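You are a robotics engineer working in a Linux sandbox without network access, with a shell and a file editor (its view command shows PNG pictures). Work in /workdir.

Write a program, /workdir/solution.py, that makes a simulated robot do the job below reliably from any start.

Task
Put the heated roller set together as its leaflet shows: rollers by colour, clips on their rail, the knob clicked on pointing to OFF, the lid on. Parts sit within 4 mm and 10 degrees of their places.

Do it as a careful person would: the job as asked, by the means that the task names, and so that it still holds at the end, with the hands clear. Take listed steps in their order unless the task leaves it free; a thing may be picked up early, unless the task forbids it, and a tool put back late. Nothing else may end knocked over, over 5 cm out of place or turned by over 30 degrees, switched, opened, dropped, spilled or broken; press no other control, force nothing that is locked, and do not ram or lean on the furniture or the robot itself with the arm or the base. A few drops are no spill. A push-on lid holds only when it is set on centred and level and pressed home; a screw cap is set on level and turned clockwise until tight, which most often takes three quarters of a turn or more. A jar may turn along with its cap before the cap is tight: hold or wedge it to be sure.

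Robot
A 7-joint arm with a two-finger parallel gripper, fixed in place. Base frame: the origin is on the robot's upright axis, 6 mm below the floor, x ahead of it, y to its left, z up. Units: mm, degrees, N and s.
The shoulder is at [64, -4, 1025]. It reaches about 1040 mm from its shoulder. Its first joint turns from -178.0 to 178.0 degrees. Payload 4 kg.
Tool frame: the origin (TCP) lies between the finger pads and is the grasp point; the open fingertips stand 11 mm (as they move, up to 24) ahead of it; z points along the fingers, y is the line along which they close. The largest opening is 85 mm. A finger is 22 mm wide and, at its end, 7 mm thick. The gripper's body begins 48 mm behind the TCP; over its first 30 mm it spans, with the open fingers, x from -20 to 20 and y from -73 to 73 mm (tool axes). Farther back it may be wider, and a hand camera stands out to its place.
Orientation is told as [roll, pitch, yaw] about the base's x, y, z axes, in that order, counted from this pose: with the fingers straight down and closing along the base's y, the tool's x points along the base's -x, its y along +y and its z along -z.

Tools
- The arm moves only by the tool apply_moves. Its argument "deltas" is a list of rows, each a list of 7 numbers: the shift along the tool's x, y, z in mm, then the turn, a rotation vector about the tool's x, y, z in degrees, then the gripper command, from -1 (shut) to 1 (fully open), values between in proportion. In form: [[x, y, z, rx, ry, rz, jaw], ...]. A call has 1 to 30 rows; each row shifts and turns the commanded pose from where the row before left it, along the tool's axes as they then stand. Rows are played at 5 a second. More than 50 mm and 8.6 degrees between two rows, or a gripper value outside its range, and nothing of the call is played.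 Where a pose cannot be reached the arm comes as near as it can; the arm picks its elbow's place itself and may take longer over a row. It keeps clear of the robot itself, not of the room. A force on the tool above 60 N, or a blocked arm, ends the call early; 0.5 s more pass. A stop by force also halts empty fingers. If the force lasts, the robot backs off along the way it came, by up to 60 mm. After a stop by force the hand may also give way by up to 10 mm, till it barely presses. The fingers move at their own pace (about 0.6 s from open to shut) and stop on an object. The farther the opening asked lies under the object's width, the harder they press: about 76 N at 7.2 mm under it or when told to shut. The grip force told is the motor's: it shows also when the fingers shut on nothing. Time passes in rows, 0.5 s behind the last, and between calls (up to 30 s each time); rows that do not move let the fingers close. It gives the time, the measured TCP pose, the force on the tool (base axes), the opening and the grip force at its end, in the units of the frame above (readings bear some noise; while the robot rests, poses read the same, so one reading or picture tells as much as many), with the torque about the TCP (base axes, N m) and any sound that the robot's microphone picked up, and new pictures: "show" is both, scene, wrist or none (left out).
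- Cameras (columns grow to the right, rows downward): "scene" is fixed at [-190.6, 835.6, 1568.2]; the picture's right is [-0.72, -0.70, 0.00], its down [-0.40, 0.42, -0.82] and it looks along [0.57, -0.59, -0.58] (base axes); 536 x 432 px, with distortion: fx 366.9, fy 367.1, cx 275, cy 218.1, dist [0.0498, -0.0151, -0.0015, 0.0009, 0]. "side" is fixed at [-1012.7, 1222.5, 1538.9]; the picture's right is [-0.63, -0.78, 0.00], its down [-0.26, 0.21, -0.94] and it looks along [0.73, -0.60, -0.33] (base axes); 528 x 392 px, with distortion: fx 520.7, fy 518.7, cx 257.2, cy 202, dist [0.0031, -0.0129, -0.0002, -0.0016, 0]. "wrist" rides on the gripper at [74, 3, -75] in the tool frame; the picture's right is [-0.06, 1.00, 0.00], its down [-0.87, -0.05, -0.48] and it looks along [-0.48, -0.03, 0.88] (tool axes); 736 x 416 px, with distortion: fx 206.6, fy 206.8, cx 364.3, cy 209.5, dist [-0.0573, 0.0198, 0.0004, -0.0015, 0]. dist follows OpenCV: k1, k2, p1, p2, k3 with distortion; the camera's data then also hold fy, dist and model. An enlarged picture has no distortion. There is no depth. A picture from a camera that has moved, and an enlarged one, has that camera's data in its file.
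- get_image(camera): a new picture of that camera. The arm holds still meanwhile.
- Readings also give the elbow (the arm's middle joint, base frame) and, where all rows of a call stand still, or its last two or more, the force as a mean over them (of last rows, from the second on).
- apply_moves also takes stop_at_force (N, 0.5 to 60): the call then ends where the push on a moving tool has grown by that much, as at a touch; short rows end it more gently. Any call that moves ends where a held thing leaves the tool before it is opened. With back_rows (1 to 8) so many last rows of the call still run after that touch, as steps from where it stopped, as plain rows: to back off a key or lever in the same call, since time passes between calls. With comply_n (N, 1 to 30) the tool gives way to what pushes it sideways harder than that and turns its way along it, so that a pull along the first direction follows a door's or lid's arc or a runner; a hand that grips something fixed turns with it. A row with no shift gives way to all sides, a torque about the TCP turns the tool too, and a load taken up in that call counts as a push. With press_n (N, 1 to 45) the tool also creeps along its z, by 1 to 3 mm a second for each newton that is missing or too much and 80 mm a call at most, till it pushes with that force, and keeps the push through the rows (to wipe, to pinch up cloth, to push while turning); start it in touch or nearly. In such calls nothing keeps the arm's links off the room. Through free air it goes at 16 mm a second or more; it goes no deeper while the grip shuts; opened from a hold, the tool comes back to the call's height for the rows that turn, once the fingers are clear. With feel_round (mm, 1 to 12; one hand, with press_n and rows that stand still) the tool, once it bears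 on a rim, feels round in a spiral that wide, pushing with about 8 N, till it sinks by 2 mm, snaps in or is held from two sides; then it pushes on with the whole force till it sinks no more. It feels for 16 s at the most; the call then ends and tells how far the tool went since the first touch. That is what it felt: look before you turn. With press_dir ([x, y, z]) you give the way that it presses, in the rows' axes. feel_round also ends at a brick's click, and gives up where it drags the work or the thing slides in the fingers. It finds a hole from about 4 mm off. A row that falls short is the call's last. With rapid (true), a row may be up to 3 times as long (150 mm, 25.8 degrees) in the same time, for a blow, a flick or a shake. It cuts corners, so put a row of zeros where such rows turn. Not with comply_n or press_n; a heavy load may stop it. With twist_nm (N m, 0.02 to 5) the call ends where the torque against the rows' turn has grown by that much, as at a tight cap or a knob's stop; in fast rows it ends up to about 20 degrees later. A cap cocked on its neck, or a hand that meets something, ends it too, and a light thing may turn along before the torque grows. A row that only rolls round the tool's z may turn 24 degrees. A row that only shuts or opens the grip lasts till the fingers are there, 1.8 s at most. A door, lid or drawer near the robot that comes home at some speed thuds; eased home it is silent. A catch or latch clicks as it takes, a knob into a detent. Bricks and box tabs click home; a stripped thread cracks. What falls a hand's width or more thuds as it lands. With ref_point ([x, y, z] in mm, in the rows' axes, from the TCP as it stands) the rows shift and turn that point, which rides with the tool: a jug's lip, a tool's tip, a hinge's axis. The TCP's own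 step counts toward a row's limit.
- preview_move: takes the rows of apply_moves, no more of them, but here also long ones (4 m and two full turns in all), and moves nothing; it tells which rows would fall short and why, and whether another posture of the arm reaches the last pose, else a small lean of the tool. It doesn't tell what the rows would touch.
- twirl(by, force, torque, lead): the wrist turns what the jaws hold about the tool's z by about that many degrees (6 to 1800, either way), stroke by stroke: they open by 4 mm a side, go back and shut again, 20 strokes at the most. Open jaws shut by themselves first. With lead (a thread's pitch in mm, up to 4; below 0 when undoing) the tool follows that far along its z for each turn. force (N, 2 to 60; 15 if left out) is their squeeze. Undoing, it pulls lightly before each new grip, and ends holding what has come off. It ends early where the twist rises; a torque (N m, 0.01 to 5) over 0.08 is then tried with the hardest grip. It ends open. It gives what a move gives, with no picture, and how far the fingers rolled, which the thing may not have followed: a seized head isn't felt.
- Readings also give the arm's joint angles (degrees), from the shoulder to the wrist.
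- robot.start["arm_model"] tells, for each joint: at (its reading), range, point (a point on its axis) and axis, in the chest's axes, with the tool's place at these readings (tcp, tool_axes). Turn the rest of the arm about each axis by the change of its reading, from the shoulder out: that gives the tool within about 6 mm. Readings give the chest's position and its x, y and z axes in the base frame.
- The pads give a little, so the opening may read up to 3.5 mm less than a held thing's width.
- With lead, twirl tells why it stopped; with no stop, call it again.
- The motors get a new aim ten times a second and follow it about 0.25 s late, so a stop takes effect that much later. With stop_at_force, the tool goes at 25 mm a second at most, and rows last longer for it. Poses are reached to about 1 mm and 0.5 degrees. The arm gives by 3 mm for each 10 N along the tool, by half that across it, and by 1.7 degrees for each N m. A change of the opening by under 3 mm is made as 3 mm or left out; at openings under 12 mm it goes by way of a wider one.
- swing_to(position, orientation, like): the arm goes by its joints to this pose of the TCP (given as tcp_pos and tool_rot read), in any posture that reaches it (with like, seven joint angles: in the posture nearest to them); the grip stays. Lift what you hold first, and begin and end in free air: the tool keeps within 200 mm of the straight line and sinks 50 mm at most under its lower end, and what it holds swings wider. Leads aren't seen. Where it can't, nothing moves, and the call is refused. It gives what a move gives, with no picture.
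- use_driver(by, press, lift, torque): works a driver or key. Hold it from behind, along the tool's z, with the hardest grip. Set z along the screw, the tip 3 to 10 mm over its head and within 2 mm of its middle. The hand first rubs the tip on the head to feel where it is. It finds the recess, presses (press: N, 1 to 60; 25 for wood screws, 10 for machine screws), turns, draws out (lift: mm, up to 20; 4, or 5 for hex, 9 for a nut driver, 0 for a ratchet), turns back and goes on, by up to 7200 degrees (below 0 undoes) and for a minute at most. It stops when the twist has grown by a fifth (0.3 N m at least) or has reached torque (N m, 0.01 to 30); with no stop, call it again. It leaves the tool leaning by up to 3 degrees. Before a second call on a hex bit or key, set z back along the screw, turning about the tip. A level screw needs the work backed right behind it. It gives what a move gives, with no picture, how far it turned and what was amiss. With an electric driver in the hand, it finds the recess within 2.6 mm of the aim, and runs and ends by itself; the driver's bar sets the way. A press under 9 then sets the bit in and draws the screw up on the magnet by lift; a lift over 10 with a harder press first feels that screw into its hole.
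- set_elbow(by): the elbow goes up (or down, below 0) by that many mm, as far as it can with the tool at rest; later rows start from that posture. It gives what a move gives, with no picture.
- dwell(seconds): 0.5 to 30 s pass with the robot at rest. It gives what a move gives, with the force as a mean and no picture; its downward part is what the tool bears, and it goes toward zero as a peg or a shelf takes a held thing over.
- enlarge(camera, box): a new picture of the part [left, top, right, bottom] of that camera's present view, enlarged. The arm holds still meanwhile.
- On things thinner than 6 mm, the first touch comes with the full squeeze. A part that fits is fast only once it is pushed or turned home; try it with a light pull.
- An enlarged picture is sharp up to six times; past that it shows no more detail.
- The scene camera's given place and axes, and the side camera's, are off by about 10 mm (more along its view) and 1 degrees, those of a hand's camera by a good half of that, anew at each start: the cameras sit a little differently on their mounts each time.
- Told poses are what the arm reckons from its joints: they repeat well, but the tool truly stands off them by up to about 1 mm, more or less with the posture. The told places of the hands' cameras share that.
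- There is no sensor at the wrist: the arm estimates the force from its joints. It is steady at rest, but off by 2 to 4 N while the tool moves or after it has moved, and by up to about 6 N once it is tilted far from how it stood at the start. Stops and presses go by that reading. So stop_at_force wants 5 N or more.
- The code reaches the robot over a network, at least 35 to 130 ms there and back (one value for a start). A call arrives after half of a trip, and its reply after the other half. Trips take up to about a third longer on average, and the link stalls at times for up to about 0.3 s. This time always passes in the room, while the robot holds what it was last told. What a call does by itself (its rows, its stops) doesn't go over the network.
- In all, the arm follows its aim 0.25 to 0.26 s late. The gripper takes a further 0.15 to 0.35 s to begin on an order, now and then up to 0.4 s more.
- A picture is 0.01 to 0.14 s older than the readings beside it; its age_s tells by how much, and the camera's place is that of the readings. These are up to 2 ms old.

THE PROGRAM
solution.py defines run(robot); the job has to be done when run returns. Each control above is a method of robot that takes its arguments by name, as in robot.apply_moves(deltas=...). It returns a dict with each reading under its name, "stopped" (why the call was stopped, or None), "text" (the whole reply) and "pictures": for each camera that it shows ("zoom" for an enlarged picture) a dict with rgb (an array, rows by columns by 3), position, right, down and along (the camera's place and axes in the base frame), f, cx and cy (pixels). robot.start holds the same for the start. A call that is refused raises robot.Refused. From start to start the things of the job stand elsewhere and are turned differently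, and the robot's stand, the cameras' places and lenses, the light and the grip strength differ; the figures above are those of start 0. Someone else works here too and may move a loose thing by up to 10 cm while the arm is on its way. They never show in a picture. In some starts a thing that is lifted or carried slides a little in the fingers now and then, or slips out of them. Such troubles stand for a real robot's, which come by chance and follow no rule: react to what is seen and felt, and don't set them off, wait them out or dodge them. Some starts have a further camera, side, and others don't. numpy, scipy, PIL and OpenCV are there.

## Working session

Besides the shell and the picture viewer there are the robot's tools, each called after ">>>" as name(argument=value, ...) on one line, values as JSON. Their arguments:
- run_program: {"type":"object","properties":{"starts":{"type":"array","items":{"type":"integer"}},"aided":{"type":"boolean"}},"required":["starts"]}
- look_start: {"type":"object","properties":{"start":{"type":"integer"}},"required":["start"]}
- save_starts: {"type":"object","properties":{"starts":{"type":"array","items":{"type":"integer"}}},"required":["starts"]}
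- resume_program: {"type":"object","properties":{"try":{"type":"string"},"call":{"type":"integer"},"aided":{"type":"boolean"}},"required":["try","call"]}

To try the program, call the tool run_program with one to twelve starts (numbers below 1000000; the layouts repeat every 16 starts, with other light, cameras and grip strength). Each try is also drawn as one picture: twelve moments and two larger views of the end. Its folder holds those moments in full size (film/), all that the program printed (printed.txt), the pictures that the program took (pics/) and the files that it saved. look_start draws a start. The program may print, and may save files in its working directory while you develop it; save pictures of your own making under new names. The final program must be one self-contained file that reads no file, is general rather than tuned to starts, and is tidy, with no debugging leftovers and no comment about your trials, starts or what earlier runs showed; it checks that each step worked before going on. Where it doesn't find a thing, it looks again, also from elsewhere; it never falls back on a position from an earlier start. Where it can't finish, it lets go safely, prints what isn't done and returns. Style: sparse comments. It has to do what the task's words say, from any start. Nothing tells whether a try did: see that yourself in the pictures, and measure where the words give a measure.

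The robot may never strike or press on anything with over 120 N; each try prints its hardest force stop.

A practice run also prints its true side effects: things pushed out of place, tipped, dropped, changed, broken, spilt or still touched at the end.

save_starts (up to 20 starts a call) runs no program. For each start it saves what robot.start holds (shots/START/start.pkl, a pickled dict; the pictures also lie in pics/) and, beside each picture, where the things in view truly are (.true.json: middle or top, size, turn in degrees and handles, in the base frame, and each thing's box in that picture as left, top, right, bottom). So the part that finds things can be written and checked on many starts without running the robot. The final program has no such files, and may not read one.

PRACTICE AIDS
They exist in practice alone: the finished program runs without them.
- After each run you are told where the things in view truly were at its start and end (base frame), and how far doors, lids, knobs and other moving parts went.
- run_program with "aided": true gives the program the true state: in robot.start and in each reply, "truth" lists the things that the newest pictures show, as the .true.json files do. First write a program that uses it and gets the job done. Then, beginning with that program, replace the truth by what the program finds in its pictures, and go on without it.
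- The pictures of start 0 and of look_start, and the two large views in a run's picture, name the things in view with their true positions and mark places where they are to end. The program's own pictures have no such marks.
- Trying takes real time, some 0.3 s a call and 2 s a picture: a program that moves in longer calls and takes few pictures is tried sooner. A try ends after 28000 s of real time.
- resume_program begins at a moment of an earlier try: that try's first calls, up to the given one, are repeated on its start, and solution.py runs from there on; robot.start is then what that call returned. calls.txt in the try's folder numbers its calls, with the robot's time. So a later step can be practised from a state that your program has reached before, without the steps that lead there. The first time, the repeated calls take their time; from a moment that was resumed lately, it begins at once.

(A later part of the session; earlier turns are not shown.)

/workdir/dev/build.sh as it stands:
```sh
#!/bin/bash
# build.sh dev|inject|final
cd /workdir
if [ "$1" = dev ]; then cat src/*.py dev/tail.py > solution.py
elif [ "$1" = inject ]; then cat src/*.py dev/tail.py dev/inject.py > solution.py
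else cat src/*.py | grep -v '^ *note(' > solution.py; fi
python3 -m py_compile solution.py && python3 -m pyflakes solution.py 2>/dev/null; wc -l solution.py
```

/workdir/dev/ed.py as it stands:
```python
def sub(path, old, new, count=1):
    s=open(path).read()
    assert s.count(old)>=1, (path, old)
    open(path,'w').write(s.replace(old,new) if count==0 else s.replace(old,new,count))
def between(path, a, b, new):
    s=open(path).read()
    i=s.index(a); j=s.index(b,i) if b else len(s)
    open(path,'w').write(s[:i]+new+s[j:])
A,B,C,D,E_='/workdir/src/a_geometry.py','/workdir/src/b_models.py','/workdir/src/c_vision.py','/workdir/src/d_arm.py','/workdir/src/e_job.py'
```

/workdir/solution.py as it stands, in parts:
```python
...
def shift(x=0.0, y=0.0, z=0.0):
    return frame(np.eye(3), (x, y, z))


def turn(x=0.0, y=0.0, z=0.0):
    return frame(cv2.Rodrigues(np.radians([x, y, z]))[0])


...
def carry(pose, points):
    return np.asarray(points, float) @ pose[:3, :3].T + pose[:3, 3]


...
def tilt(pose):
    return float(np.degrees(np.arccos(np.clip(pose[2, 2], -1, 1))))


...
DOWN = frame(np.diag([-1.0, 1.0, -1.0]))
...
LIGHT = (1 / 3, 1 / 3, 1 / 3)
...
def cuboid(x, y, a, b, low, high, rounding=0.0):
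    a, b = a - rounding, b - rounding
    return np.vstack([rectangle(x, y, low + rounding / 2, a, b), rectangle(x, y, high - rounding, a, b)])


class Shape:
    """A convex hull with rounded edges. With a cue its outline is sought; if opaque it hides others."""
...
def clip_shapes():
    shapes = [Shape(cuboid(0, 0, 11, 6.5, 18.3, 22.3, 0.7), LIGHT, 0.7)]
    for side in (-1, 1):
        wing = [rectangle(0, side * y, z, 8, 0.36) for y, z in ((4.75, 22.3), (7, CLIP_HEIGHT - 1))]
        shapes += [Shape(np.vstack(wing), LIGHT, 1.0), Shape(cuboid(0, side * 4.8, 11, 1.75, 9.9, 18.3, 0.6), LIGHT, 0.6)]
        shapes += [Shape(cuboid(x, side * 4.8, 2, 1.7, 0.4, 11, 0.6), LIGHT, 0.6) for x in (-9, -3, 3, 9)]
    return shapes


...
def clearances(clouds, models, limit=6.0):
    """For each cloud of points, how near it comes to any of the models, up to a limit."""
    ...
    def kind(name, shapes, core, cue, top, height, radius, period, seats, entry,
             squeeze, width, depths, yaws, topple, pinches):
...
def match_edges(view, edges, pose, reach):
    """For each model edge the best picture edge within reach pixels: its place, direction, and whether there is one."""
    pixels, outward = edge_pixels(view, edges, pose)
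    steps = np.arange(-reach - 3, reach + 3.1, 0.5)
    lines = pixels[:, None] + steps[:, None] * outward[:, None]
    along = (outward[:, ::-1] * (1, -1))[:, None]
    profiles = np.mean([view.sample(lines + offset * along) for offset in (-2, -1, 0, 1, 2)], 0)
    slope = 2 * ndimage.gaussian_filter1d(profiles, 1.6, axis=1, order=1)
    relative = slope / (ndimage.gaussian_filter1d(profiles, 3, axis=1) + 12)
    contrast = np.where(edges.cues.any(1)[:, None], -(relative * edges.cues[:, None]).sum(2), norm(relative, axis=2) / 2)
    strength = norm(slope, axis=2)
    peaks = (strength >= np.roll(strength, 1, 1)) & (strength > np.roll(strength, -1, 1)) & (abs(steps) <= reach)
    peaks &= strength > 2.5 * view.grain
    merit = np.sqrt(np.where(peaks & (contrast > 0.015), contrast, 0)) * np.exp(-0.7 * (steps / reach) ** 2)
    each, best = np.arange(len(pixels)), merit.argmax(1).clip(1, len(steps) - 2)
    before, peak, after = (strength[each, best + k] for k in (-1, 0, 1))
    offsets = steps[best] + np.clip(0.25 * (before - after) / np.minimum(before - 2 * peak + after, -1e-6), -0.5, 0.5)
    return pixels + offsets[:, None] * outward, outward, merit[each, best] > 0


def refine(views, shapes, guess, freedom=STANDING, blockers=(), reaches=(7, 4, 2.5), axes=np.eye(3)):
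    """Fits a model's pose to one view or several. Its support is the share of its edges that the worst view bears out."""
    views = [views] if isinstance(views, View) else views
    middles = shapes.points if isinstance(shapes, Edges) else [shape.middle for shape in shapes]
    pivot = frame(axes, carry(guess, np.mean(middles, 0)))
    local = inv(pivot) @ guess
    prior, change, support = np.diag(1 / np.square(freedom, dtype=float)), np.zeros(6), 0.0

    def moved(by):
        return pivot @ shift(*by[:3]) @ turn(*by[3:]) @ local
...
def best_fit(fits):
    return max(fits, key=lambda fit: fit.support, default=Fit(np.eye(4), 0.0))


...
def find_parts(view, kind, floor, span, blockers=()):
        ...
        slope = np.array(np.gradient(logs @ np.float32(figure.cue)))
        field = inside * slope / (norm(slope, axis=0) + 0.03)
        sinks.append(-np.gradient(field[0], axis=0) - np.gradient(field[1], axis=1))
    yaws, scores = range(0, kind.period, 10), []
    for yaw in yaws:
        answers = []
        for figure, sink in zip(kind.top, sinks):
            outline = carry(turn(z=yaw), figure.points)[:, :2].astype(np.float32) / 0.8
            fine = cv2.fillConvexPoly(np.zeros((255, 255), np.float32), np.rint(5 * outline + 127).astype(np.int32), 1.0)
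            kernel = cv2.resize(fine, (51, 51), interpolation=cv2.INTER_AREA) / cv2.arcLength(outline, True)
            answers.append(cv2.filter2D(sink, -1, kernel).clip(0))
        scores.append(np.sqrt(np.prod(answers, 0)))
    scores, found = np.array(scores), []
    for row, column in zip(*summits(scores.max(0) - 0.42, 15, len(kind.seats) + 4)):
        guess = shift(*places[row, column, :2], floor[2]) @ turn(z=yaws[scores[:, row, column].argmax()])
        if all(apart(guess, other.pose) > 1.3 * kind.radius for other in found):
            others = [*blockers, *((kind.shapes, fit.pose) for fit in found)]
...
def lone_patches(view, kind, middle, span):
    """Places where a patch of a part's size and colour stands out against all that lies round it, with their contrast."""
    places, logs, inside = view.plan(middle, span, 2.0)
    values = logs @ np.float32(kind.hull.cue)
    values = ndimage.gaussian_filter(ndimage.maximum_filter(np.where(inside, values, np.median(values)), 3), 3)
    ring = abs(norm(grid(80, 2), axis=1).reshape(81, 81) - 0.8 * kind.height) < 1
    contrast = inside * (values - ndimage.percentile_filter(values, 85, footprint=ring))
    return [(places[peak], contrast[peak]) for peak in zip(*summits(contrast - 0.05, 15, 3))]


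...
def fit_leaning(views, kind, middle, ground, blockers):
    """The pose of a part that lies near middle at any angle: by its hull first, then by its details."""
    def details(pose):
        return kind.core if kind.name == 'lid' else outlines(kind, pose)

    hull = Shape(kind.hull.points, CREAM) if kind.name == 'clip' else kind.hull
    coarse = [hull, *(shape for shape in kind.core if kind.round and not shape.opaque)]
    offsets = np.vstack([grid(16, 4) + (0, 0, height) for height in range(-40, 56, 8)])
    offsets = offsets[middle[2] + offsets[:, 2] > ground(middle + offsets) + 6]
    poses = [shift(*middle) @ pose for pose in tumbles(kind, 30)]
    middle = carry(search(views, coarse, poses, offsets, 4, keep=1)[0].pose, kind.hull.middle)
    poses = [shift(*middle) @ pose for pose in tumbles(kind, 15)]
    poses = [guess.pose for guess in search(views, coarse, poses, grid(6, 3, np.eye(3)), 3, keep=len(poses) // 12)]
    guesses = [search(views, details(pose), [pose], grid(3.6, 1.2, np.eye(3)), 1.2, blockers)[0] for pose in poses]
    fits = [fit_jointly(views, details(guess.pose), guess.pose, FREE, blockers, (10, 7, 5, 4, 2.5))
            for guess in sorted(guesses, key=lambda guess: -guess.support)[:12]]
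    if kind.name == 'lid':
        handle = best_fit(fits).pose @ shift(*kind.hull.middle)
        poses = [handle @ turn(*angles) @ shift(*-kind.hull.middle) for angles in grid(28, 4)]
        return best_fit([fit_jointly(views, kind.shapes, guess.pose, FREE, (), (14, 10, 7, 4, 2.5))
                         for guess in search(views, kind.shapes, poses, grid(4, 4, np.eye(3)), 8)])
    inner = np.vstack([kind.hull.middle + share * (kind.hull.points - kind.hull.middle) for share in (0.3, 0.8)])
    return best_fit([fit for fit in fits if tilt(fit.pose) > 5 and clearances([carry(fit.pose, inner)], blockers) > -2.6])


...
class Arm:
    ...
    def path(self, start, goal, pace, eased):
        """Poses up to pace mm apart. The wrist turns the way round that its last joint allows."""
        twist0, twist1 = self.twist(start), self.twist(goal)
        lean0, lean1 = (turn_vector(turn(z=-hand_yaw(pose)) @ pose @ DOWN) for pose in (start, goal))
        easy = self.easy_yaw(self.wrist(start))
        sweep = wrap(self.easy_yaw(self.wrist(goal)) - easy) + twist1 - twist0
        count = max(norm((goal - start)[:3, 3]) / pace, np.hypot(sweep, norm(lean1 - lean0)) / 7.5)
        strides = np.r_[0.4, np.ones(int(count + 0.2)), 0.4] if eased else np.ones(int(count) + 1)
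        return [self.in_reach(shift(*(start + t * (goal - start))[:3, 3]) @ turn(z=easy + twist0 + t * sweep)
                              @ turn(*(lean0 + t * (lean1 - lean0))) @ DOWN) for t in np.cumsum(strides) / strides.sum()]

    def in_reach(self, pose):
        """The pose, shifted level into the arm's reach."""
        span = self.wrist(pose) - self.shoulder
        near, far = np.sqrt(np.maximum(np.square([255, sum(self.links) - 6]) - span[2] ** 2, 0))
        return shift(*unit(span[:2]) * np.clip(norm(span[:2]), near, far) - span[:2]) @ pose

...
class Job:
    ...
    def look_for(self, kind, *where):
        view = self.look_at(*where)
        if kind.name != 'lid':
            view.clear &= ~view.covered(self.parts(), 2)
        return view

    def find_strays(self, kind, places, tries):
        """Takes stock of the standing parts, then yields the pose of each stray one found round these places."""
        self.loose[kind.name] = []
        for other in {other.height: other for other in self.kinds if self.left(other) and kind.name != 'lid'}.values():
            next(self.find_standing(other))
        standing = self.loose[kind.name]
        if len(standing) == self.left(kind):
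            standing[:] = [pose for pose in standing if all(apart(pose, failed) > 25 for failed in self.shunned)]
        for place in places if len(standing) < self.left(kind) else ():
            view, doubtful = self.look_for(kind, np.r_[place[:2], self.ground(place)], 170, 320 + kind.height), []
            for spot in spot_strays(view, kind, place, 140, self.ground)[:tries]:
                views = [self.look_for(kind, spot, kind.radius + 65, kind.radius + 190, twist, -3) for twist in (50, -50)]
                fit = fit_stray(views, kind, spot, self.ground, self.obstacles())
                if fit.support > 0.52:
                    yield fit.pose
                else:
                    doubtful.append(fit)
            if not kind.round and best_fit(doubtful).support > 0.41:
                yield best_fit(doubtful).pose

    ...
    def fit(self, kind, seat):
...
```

```bash
cd /workdir && sed -n 1200,1510p solution.py
```

```text
    def merits(self, kind, pose, grips, play, fences):
        """How well the hand can hold a part at this pose by each grip; below 0 it cannot."""
        arm, lift = self.arm, self.lifted(kind, pose) @ inv(pose)
        tools = pose @ np.array([grip.pose for grip in grips])
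        level = (abs(tools[:, 2, 1]) < 0.45) & (tools[:, 2, 2] < -0.25)
        slack = level * np.minimum(arm.slack(tools), arm.slack(lift @ tools))
        merits = np.full(len(grips), -99.0)
        if slack.max() > 0:
            openings = np.array([grip.width + play for grip in grips])
            gaps = hand_clearances(tools[slack > 0], openings[slack > 0], self.obstacles(pose) + fences)
            merits[slack > 0] = np.minimum(gaps, 2.5 + np.minimum(slack[slack > 0], 40) / 16)
        for failed in self.shunned:
            alike = (norm(tools - failed, axis=1) < (0.45, 0.45, 0.45, 20)).all(1)
            merits[alike] = np.minimum(merits[alike], 1.6) - 0.75
        return merits

    def plan(self, kind, poses, grips, targets, final=False, beside=()):
        """The best way to take a part from one of these poses to one of these targets, or None."""
        fences = [] if final else [*self.fences(), *beside]
        picking = np.array([self.merits(kind, pose, grips, APPROACH, fences) for pose in poses])
        camera_low = np.array([[(pose @ grip.pose)[2, 0] < -0.45 for grip in grips] for pose in poses])
        picking[camera_low] = -99
        usable = np.flatnonzero(picking.max(0) > -0.5)
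        if not usable.size or not targets:
            return None
        grips, picking = [grips[index] for index in usable], picking[:, None, usable]
        placing = np.array([self.merits(kind, self.heater @ target, grips, RELEASE if final else APPROACH, fences)
                            for target in targets])
        worst = np.minimum(picking, placing)
        total = np.where(worst > -0.5, worst + 0.2 * (picking + placing) - [grip.cost for grip in grips], -np.inf)
        pose, target, grip = np.unravel_index(total.argmax(), total.shape)
        merit = total.max()
        return Plan(merit, kind, poses[pose], grips[grip], targets[target], final) if merit > -np.inf else None

    def bare_spots(self, kind, fall, away_from=None):
        """Some poses, in the heater's frame, in which a part turned by fall rests in the tray, clear of everything."""
        low, high = bounds(kind.shapes, fall)
        rest, footprint = resting(kind, fall), grid(0.5, 0.125) * (high - low) + (0, 0, 7)
        places = carry(self.tray, self.size * (grid(135, 15) + (0, 0, TRAY_Z - TABLE_Z)))
        spots = [shift(*place) @ turn(z=yaw) for place in places[self.ground(places) > places[:, 2] - 2]
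                 for yaw in range(0, 360, 30) if away_from is None or apart(shift(*place), away_from) > 90]
        bare = np.flatnonzero(clearances([carry(spot, footprint) for spot in spots], self.obstacles(), 8.0) > 7)
        return [inv(self.heater) @ spots[index] @ rest for index in np.random.default_rng(0).permutation(bare)[:150]]

    def plan_righting(self, kind, pose):
        """A way to stand a fallen part up in the tray or, failing that, to lay it where its top is easier to get at."""
        if kind.round:
            pose = shift(*pose[:3, 3]) @ turn(z=bearing(pose[:, 2])) @ turn(y=tilt(pose))
        poses = [pose, pose @ (shift(z=kind.height) @ turn(y=180) if 'roller' in kind.name else turn(z=180))]
        stand = self.plan(kind, poses, kind.side_grips, self.bare_spots(kind, np.eye(4)))
        if stand and stand.merit > 1.5:
            return stand
        by_the_top = [grip for grip in kind.side_grips if -0.9 < grip.pose[2, 2] < -0.45 and grip.cost < 2.4]
        spots = self.bare_spots(kind, turn(x=90)) + self.bare_spots(kind, turn(y=90))
        ease = [self.merits(kind, self.heater @ spot, by_the_top, APPROACH, self.fences()).max() for spot in spots]
        for least in (3, 1.5) if stand else (3, 1.5, 0):
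            lay = self.plan(kind, poses, kind.side_grips, [spot for spot, merit in zip(spots, ease) if merit > least])
            if lay:
                return lay
        return stand

    def plan_moving(self, kind, pose, away_from, beside=()):
        """A way to take a standing part to a bare spot."""
        spots = self.bare_spots(kind, np.eye(4), away_from)
        return self.plan(kind, [pose], kind.grips + kind.side_grips, spots, beside=beside)

    def plan_room(self, kind, pose):
        """A way to move one of the parts that stand round this one."""
        middle = pose @ shift(*kind.hull.middle)
        for other, place in sorted(self.standing(), key=lambda part: apart(part[1], middle) - part[0].radius):
            if other.name != 'lid' and 5 < apart(place, middle) < 75:
                plan = self.plan_moving(other, place, middle, [(kind.shapes, pose)])
                if plan:
                    return plan

    def choose(self, kind, seat):
        seats = [seat @ turn(z=spin) for spin in range(0, 360, kind.period)]
        for poses in filter(None, self.find(kind)):
            pose = poses[0]
            if kind.name == 'lid':
                plan = self.plan(kind, poses, kind.grips, seats, final=True)
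            elif tilt(pose) > 5:
                plan = self.plan_righting(kind, pose) or self.plan_room(kind, pose)
            else:
                plan = (self.plan(kind, poses, kind.grips, seats, final=True)
                        or self.plan_moving(kind, pose, pose) or self.plan_room(kind, pose))
            if plan:
                return plan
        raise Trouble(f'no {kind.name} was found that could be gripped')

    # ------------------------------------------------------------ handling

    def look_close(self, kind, pose, margin):
        return self.arm.look(carry(pose, cylinder(0, 0, kind.radius + margin, 0, kind.height)))

    def pinpoint(self, kind, pose, others):
        """A part's exact pose, seen from just above it."""
        view = self.look_close(kind, pose, 20)
        fit = refine(view, kind.shapes, pose, UPRIGHT, others, (12, 7, 4, 2.5))
        if fit.support < 0.7:
            fit = best_fit([fit, locate(view, kind.shapes, pose, 9, 1.5, range(-12, 13, 6), UPRIGHT, others)])
        if fit.support < (0.38 if tilt(pose) > 5 else 0.5):
            raise Trouble(f'the {kind.name} was no longer where it had been seen')
        grounded = refine(view, kind.shapes, self.settled(view, kind, fit.pose), GROUNDED, others)
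        return grounded.pose if grounded.support > fit.support - 0.25 else fit.pose

    def way_out(self, kind, pose, tool, margin):
        """The shift, in the plane of the pads, that takes the fingertips this far over a part."""
        tips = carry(tool, rectangle(0, 0, fingertip(20), 11, 15))[:, 2].min()
        up = np.array([0, 0, 1]) - tool[2, 1] * tool[:3, 1]
        return shift(*up / up[2] * (bounds(kind.shapes, pose)[1][2] + margin - tips))

    def pick(self, kind, plan):
        arm, grip, others = self.arm, plan.grip, self.obstacles(plan.pose)
        over = self.way_out(kind, plan.pose, plan.pose @ grip.pose, 13)
        arm.opening = grip.width + APPROACH
        arm.travel(over @ plan.pose @ grip.pose, max(self.safe_height, bounds(kind.shapes, plan.pose)[1][2] + 45))
        pose = self.pinpoint(kind, plan.pose, others)
        goal = pose @ grip.pose
        if apart(over @ goal, arm.aim) > 1.5:
            arm.move(over @ goal)
        if not arm.move(goal, pace=5, touch=7) and arm.tool[2, 3] > goal[2, 3] + 1.5:
            raise Trouble(f'the fingers met something beside the {kind.name}')
        arm.grip(grip.width - kind.squeeze)
        if not arm.holding or abs(arm.width + 1 - grip.width) > 4:
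            arm.grip(grip.width + APPROACH)
            raise Trouble(f'the fingers missed the {kind.name}')
        held, tool = inv(grip.pose), arm.tool
        held[::2, 3] = (inv(tool) @ pose)[::2, 3]
        view = self.look_close(kind, tool @ held, 30)
        fit = refine(view, kind.shapes, tool @ held, GRIPPED, others, (10, 6, 4, 2.5), tool[:3, :3])
        self.held, self.marks = inv(tool) @ fit.pose, imprint(view, kind.shapes, fit.pose, others)
        arm.move(shift(z=22) @ arm.aim, pace=10)

    def follow_spin(self, view, kind):
        """Updates how far a held roller has spun about its axis, which its slot shows."""
        if 'roller' in kind.name:
            pose = self.arm.tool @ self.held
            fit = locate(view, kind.shapes[-1:], pose, 4, 0.6, range(-20, 21, 4))
            if fit.support > 0.5:
                spin = turn(z=turn_vector(inv(pose) @ fit.pose)[2])
                outline = norm(self.marks.points[:, :2], axis=1) > 0.8 * kind.radius
                for column in self.marks[:3]:
                    column[outline] = carry(inv(spin), column[outline])
                self.held = self.held @ spin

    def follow_slide(self, view):
        """Updates how the part lies in the fingers; True if it has slid or tipped between the pads."""
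        tool = self.arm.tool
        still = best = refine(view, self.marks, tool @ self.held, GRIPPED, (), (4, 2.5), tool[:3, :3])
        pads = shift(z=fingertip(self.arm.width) - 5)
        poses = [tool @ pads @ turn(y=angle) @ inv(pads) @ self.held for angle in range(-24, 25, 3)]
        for guess in [still, *search(view, self.marks, poses, grid(12, 0.6, tool[:3, :3].T[::2]), 0.6)]:
            best = best_fit([best, refine(view, self.marks, guess.pose, SLID, (), (7, 4, 2.5), tool[:3, :3])])
        travel = carry(inv(tool @ self.held) @ best.pose, self.marks.points) - self.marks.points
        travel = np.quantile(abs((travel * self.marks.normals).sum(1)), 0.9)
        slid = travel > 0.9 and best.support > max(still.support + 0.12, 0.45)
        self.held = inv(tool) @ (best if slid else still).pose
        return slid

    def aim_at_seat(self, kind, seat):
        """Hovers over the seat and measures both the heater and how the part lies in the fingers."""
        arm = self.arm
        for _ in range(4):
            goal = self.lifted(kind, self.heater @ seat) @ inv(self.held)
            arm.travel(goal, goal[2, 3])
            if not arm.holding:
                raise Trouble(f'the {kind.name} slipped out')
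            view = arm.look(np.vstack([carry(arm.tool @ self.held, cylinder(0, 0, kind.radius + 6, 0, kind.height)),
                                       carry(self.heater @ seat, circle(0, 0, 0, 55))]))
            self.follow_spin(view, kind)
            if self.follow_slide(view):
                self.follow_spin(view, kind)
            if self.follow_heater(view, [(kind.shapes, arm.tool @ self.held)]):
                return
            self.seek_heater((kind.shapes, self.held))
        raise Trouble('the heater was not seen clearly')

    def slide_on(self, kind, goal, force):
        """Lowers the held part onto its seat; False if it does not get there."""
        arm = self.arm
        arm.move(shift(z=kind.entry + 6) @ goal, pace=20)
        arm.sound = ''
        free = arm.move(shift(z=kind.entry - 5) @ goal, pace=2, touch=force)
        if free:
            arm.move(shift(z=-1.5) @ goal, pace=4.5, touch=force)
        return arm.tool[2, 3] - goal[2, 3] < 3

    def place(self, kind, seat):
        for aside, force in ((0, 10), (0, 14), (1.2, 14), (-1.2, 14)):
            self.aim_at_seat(kind, seat)
            if self.slide_on(kind, self.heater @ shift(y=aside) @ seat @ inv(self.held), force):
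                return self.let_go(kind, RELEASE)
        raise Trouble(f'the {kind.name} would not go onto its seat')

    def set_down(self, kind, pose):
        arm, goal = self.arm, pose @ inv(self.held)
        arm.travel(shift(z=45) @ goal, self.safe_height + kind.height)
        if arm.move(shift(z=4) @ goal, pace=4, touch=6):
            arm.move(shift(z=-2) @ goal, pace=1, touch=6)
        self.let_go(kind, APPROACH)

    def let_go(self, kind, play):
        arm = self.arm
        arm.ease()
        arm.grip(arm.width + play)
        out, self.held = self.way_out(kind, arm.aim @ self.held, arm.aim, 24), None
        arm.move(out @ arm.aim, pace=14, rest=2)

    def is_seated(self, kind, seat):
        for twist in (None, 0, 70):
            if twist is None:
                view = self.look_close(kind, self.heater @ seat, 20)
            else:
                view = self.look_at((self.heater @ seat)[:3, 3], kind.radius + 70, kind.radius + 230, twist)
                if not self.follow_heater(view, [(kind.shapes, self.heater @ seat)]):
                    self.seek_heater()
                    continue
            others = [(self.heater_model, self.heater), *self.seated()]
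            fit = refine(view, kind.shapes, self.heater @ seat, SEATED, others, (10, 6, 4, 2.5))
            error = inv(self.heater @ seat) @ fit.pose
            if fit.support > 0.48 and norm(error[:3, 3]) < 3.5 and norm(turn_vector(error)) < 8:
                return True
        return False

    def press_home(self, kind, seat):
        """Presses on the knob with shut fingers till it snaps on; False if it does not."""
        arm, top = self.arm, carry(self.heater @ seat, (0, 0, kind.height + fingertip(0)))
        if 'snap' in arm.sound:
            return True
        goal = hand_pose(top, arm.easy_yaw(top))
        arm.grip(0)
        arm.travel(shift(z=8) @ goal, self.safe_height)
        for depth in np.arange(5, 40, 2.5):
            if 'snap' not in arm.sound and norm(arm.reading['wrist_force']) < 51:
                arm.move(shift(z=-depth) @ goal, pace=1.2, touch=25)
        arm.move(shift(z=25) @ goal, pace=8)
        arm.grip(2 * kind.radius + APPROACH)
        return 'snap' in arm.sound and self.is_seated(kind, seat)

    def carry_out(self, plan):
        """True if the part may now be on its seat. After a failure, what is still held is put back."""
        arm, kind, target = self.arm, plan.kind, self.heater @ plan.target
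        try:
            self.pick(kind._replace(shapes=outlines(kind, plan.pose)), plan)
            if plan.final:
                self.place(kind, plan.target)
            else:
                self.placed = [(other, seat) for other, seat in self.placed if apart(self.heater @ seat, plan.pose) > 1]
                self.set_down(kind, target)
            if plan.final or tilt(plan.pose) > 5:
                self.lost = target[:3, 3] if tilt(target) > 5 else None
            return plan.final
        except Trouble as trouble:
            if self.held is None:
                self.lost = plan.pose[:3, 3] if self.shunned and self.lost is None else self.lost
                self.shunned.append(plan.pose @ plan.grip.pose)
            elif arm.holding:
                self.shunned.append(target @ plan.grip.pose)
                self.set_down(kind, plan.pose)
            slipped, self.held = self.held is not None, None
            arm.rise(self.safe_height)
            return slipped

    def fit(self, kind, seat):
        self.shunned = []
        for _ in range(12):
            if len(self.shunned) < 6 and self.carry_out(self.choose(kind, seat)):
                released_at = self.arm.tool[:3, 3]
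                if self.is_seated(kind, seat) and (kind.name != 'knob' or self.press_home(kind, seat)):
                    return self.placed.append((kind, seat))
                self.lost = released_at
        raise Trouble(f'the {kind.name} could not be seated')

    def open_seats(self):
        return [(kind, seat) for kind in self.kinds for seat in kind.seats
                if all(seat is not done for _, done in self.placed)]

    def assemble(self):
        self.measure()
        for _ in range(2 * len(self.open_seats())):
            if self.open_seats():
                self.fit(*self.open_seats()[0])

    def empty_hand(self):
        """Lowers what is still held till it rests on something, and lets go."""
        arm = self.arm
        while arm.holding:
            start = arm.tool[2, 3]
            arm.move(raised(arm.aim, self.spot(0, 0, TABLE_Z)[2]), pace=4, touch=7)
            arm.ease()
            if start - arm.tool[2, 3] < 2:
                arm.grip(arm.width + APPROACH)

    def withdraw(self):
        self.arm.rise(self.safe_height + 100)


def run(robot):
    job = Job(robot)
    for step in (job.assemble, job.empty_hand, job.withdraw):
        try:
            step()
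        except (Trouble, robot.Refused, ValueError, cv2.error) as trouble:
            print(f'Stopped: {trouble}.')
    missing = [f'{job.left(kind)} x {kind.name}' for kind in job.kinds if job.left(kind)]
    print('Not done: ' + ', '.join(missing) + '.' if missing else 'The set is put together.')
```

```bash
cd /workdir && cp -r src dev/src_026 && python3 - <<'E'
exec(open('/workdir/dev/ed.py').read())
sub(B, """        shapes += [Shape(np.vstack(wing), LIGHT, 1.0), Shape(cuboid(0, side * 4.8, 11, 1.75, 9.9, 18.3, 0.6), LIGHT, 0.6)]""",
"""        shapes += [Shape(np.vstack(wing), LIGHT, 1.0),
                   Shape(cuboid(0, side * 4.8, 11, 1.75, 9.9, 18.3, 0.6), LIGHT, 0.6)]""")
sub(C, """    contrast = np.where(edges.cues.any(1)[:, None], -(relative * edges.cues[:, None]).sum(2), norm(relative, axis=2) / 2)""",
"""    signed = edges.cues.any(1)[:, None]
    contrast = np.where(signed, -(relative * edges.cues[:, None]).sum(2), norm(relative, axis=2) / 2)""")
sub(C, '''"""Fits a model's pose to one view or several. Its support is the share of its edges that the worst view bears out."""''',
'''"""Fits a model's pose to one view or several. Support is the share of edges that the worst view bears out."""''')
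sub(C, """            fine = cv2.fillConvexPoly(np.zeros((255, 255), np.float32), np.rint(5 * outline + 127).astype(np.int32), 1.0)""",
"""            corners = np.rint(5 * outline + 127).astype(np.int32)
            fine = cv2.fillConvexPoly(np.zeros((255, 255), np.float32), corners, 1.0)""")
sub(C, '''"""Places where a patch of a part's size and colour stands out against all that lies round it, with their contrast."""''',
'''"""Places where a patch of a part's size and colour stands out against all round it, with their contrast."""''')
sub(C, """    return best_fit([fit for fit in fits if tilt(fit.pose) > 5 and clearances([carry(fit.pose, inner)], blockers) > -2.6])""",
"""    return best_fit([fit for fit in fits
                     if tilt(fit.pose) > 5 and clearances([carry(fit.pose, inner)], blockers) > -2.6])""")
sub(D, """        return [self.in_reach(shift(*(start + t * (goal - start))[:3, 3]) @ turn(z=easy + twist0 + t * sweep)
                              @ turn(*(lean0 + t * (lean1 - lean0))) @ DOWN) for t in np.cumsum(strides) / strides.sum()]""",
"""        return [self.in_reach(shift(*(start + t * (goal - start))[:3, 3]) @ turn(z=easy + twist0 + t * sweep)
                              @ turn(*(lean0 + t * (lean1 - lean0))) @ DOWN)
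                for t in np.cumsum(strides) / strides.sum()]""")
E
dev/build.sh final; awk 'length>120' solution.py | wc -l; diff -r src dev/src_026 | head -60; grep -n "note(\|open(\|pickle\|truth" solution.py
```

```text
1512 solution.py
1
diff -r src/b_models.py dev/src_026/b_models.py
101,102c101
<         shapes += [Shape(np.vstack(wing), LIGHT, 1.0),
<                    Shape(cuboid(0, side * 4.8, 11, 1.75, 9.9, 18.3, 0.6), LIGHT, 0.6)]
---
>         shapes += [Shape(np.vstack(wing), LIGHT, 1.0), Shape(cuboid(0, side * 4.8, 11, 1.75, 9.9, 18.3, 0.6), LIGHT, 0.6)]
diff -r src/c_vision.py dev/src_026/c_vision.py
162,163c162
<     signed = edges.cues.any(1)[:, None]
<     contrast = np.where(signed, -(relative * edges.cues[:, None]).sum(2), norm(relative, axis=2) / 2)
---
>     contrast = np.where(edges.cues.any(1)[:, None], -(relative * edges.cues[:, None]).sum(2), norm(relative, axis=2) / 2)
175c174
<     """Fits a model's pose to one view or several. Support is the share of edges that the worst view bears out."""
---
>     """Fits a model's pose to one view or several. Its support is the share of its edges that the worst view bears out."""
341,342c340
<             corners = np.rint(5 * outline + 127).astype(np.int32)
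<             fine = cv2.fillConvexPoly(np.zeros((255, 255), np.float32), corners, 1.0)
---
>             fine = cv2.fillConvexPoly(np.zeros((255, 255), np.float32), np.rint(5 * outline + 127).astype(np.int32), 1.0)
359c357
<     """Places where a patch of a part's size and colour stands out against all round it, with their contrast."""
---
>     """Places where a patch of a part's size and colour stands out against all that lies round it, with their contrast."""
425,426c423
<     return best_fit([fit for fit in fits
<                      if tilt(fit.pose) > 5 and clearances([carry(fit.pose, inner)], blockers) > -2.6])
---
>     return best_fit([fit for fit in fits if tilt(fit.pose) > 5 and clearances([carry(fit.pose, inner)], blockers) > -2.6])
diff -r src/d_arm.py dev/src_026/d_arm.py
65,66c65
<                               @ turn(*(lean0 + t * (lean1 - lean0))) @ DOWN)
<                 for t in np.cumsum(strides) / strides.sum()]
---
>                               @ turn(*(lean0 + t * (lean1 - lean0))) @ DOWN) for t in np.cumsum(strides) / strides.sum()]
```

```bash
cd /workdir && python3 - <<'E'
exec(open('/workdir/dev/ed.py').read())
sub(E_, """                views = [self.look_for(kind, spot, kind.radius + 65, kind.radius + 190, twist, -3) for twist in (50, -50)]""",
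"""                views = [self.look_for(kind, spot, kind.radius + 65, kind.radius + 190, twist, -3)
                         for twist in (50, -50)]""")
E
dev/build.sh final; awk 'length>120' solution.py | wc -l; md5sum solution.py
```

```text
1513 solution.py
0
6d01c06c0afccfc3460ebef7de6e2c28  solution.py
```

>>> run_program(starts=[30])

```text
start 30: the program ran to its end; ended at 584 s after 346 calls; force stops 0; side effects: none; picture: runs/027_start30/film.png
truly, at the start (base frame, mm): roller heater middle [266.0, 416.0, 711.0], turned -39.0 degrees; large hair roller middle [519.0, 326.0, 700.0], turned 51.0 degrees; large hair roller middle [547.0, 159.0, 700.0], turned -125.0 degrees; large hair roller middle [521.0, 254.0, 700.0], turned 134.0 degrees; large hair roller middle [458.0, 353.0, 700.0], turned -90.0 degrees; medium hair roller middle [410.0, 251.0, 700.0], turned 51.0 degrees; medium hair roller middle [616.0, 266.0, 700.0], turned -3.0 degrees; medium hair roller middle [481.0, 290.0, 700.0], turned -17.0 degrees; medium hair roller middle [504.0, 197.0, 700.0], turned -64.0 degrees; small hair roller middle [557.0, 295.0, 700.0], turned -69.0 degrees; small hair roller middle [455.0, 215.0, 700.0], turned 159.0 degrees; small hair roller middle [436.0, 287.0, 700.0], turned -77.0 degrees; small hair roller middle [553.0, 218.0, 700.0], turned -136.0 degrees; roller clip middle [365.0, 159.0, 691.0], turned 153.0 degrees; roller clip middle [400.0, 139.0, 691.0], turned 149.0 degrees; roller clip middle [445.0, 143.0, 691.0], turned 148.0 degrees
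truly, at the end (base frame, mm): roller heater middle [266.0, 416.0, 711.0], turned -39.0 degrees; large hair roller middle [292.0, 487.0, 738.0], turned -40.0 degrees; large hair roller middle [370.0, 423.0, 738.0], turned 141.0 degrees; large hair roller middle [330.0, 455.0, 738.0], turned -39.0 degrees; large hair roller middle [253.0, 518.0, 738.0], turned 141.0 degrees; medium hair roller middle [340.0, 387.0, 738.0], turned -40.0 degrees; medium hair roller middle [301.0, 419.0, 738.0], turned -41.0 degrees; medium hair roller middle [223.0, 482.0, 738.0], turned -40.0 degrees; medium hair roller middle [262.0, 450.0, 738.0], turned -40.0 degrees; small hair roller middle [198.0, 452.0, 738.0], turned -40.0 degrees; small hair roller middle [276.0, 388.0, 738.0], turned -39.0 degrees; small hair roller middle [237.0, 420.0, 738.0], turned -40.0 degrees; small hair roller middle [315.0, 357.0, 738.0], turned 140.0 degrees; roller clip middle [296.0, 331.0, 730.0], turned 141.0 degrees; roller clip middle [272.0, 350.0, 730.0], turned 140.0 degrees; roller clip middle [199.0, 409.0, 730.0], turned 141.0 degrees
The set is put together.
```

```bash
cd /workdir && md5sum solution.py && ls runs | tail -3 && cat runs/027_start30/printed.txt | tail -5 && cat dev/ends.py && python3 dev/ends.py 027 700 -6 -1
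```

```text
6d01c06c0afccfc3460ebef7de6e2c28  solution.py
026_start15
026_start2
027_start30
The set is put together.
import sys,glob,cv2,numpy as np,re,os
# last picture of each try (lid check)
ims=[]
for run in sorted(glob.glob(f'/workdir/runs/{sys.argv[1]}*'),key=lambda r:int(r.split('start')[-1])):
    fs=sorted(glob.glob(run+'/pics/*_zoom.png'),key=lambda f:int(os.path.basename(f).split('_')[0]))
    for k in map(int,sys.argv[3:]):
        im=cv2.imread(fs[k]); w=int(sys.argv[2]); im=cv2.resize(im,(w,int(w*416/736)),interpolation=cv2.INTER_AREA)
        cv2.putText(im,run.split('start')[-1],(4,14),0,0.5,(0,255,255),1); ims.append(im)
c=1472//int(sys.argv[2])
while len(ims)%c: ims.append(ims[0]*0)
cv2.imwrite('/tmp/m.png',np.vstack([np.hstack(ims[i:i+c]) for i in range(0,len(ims),c)]))
```

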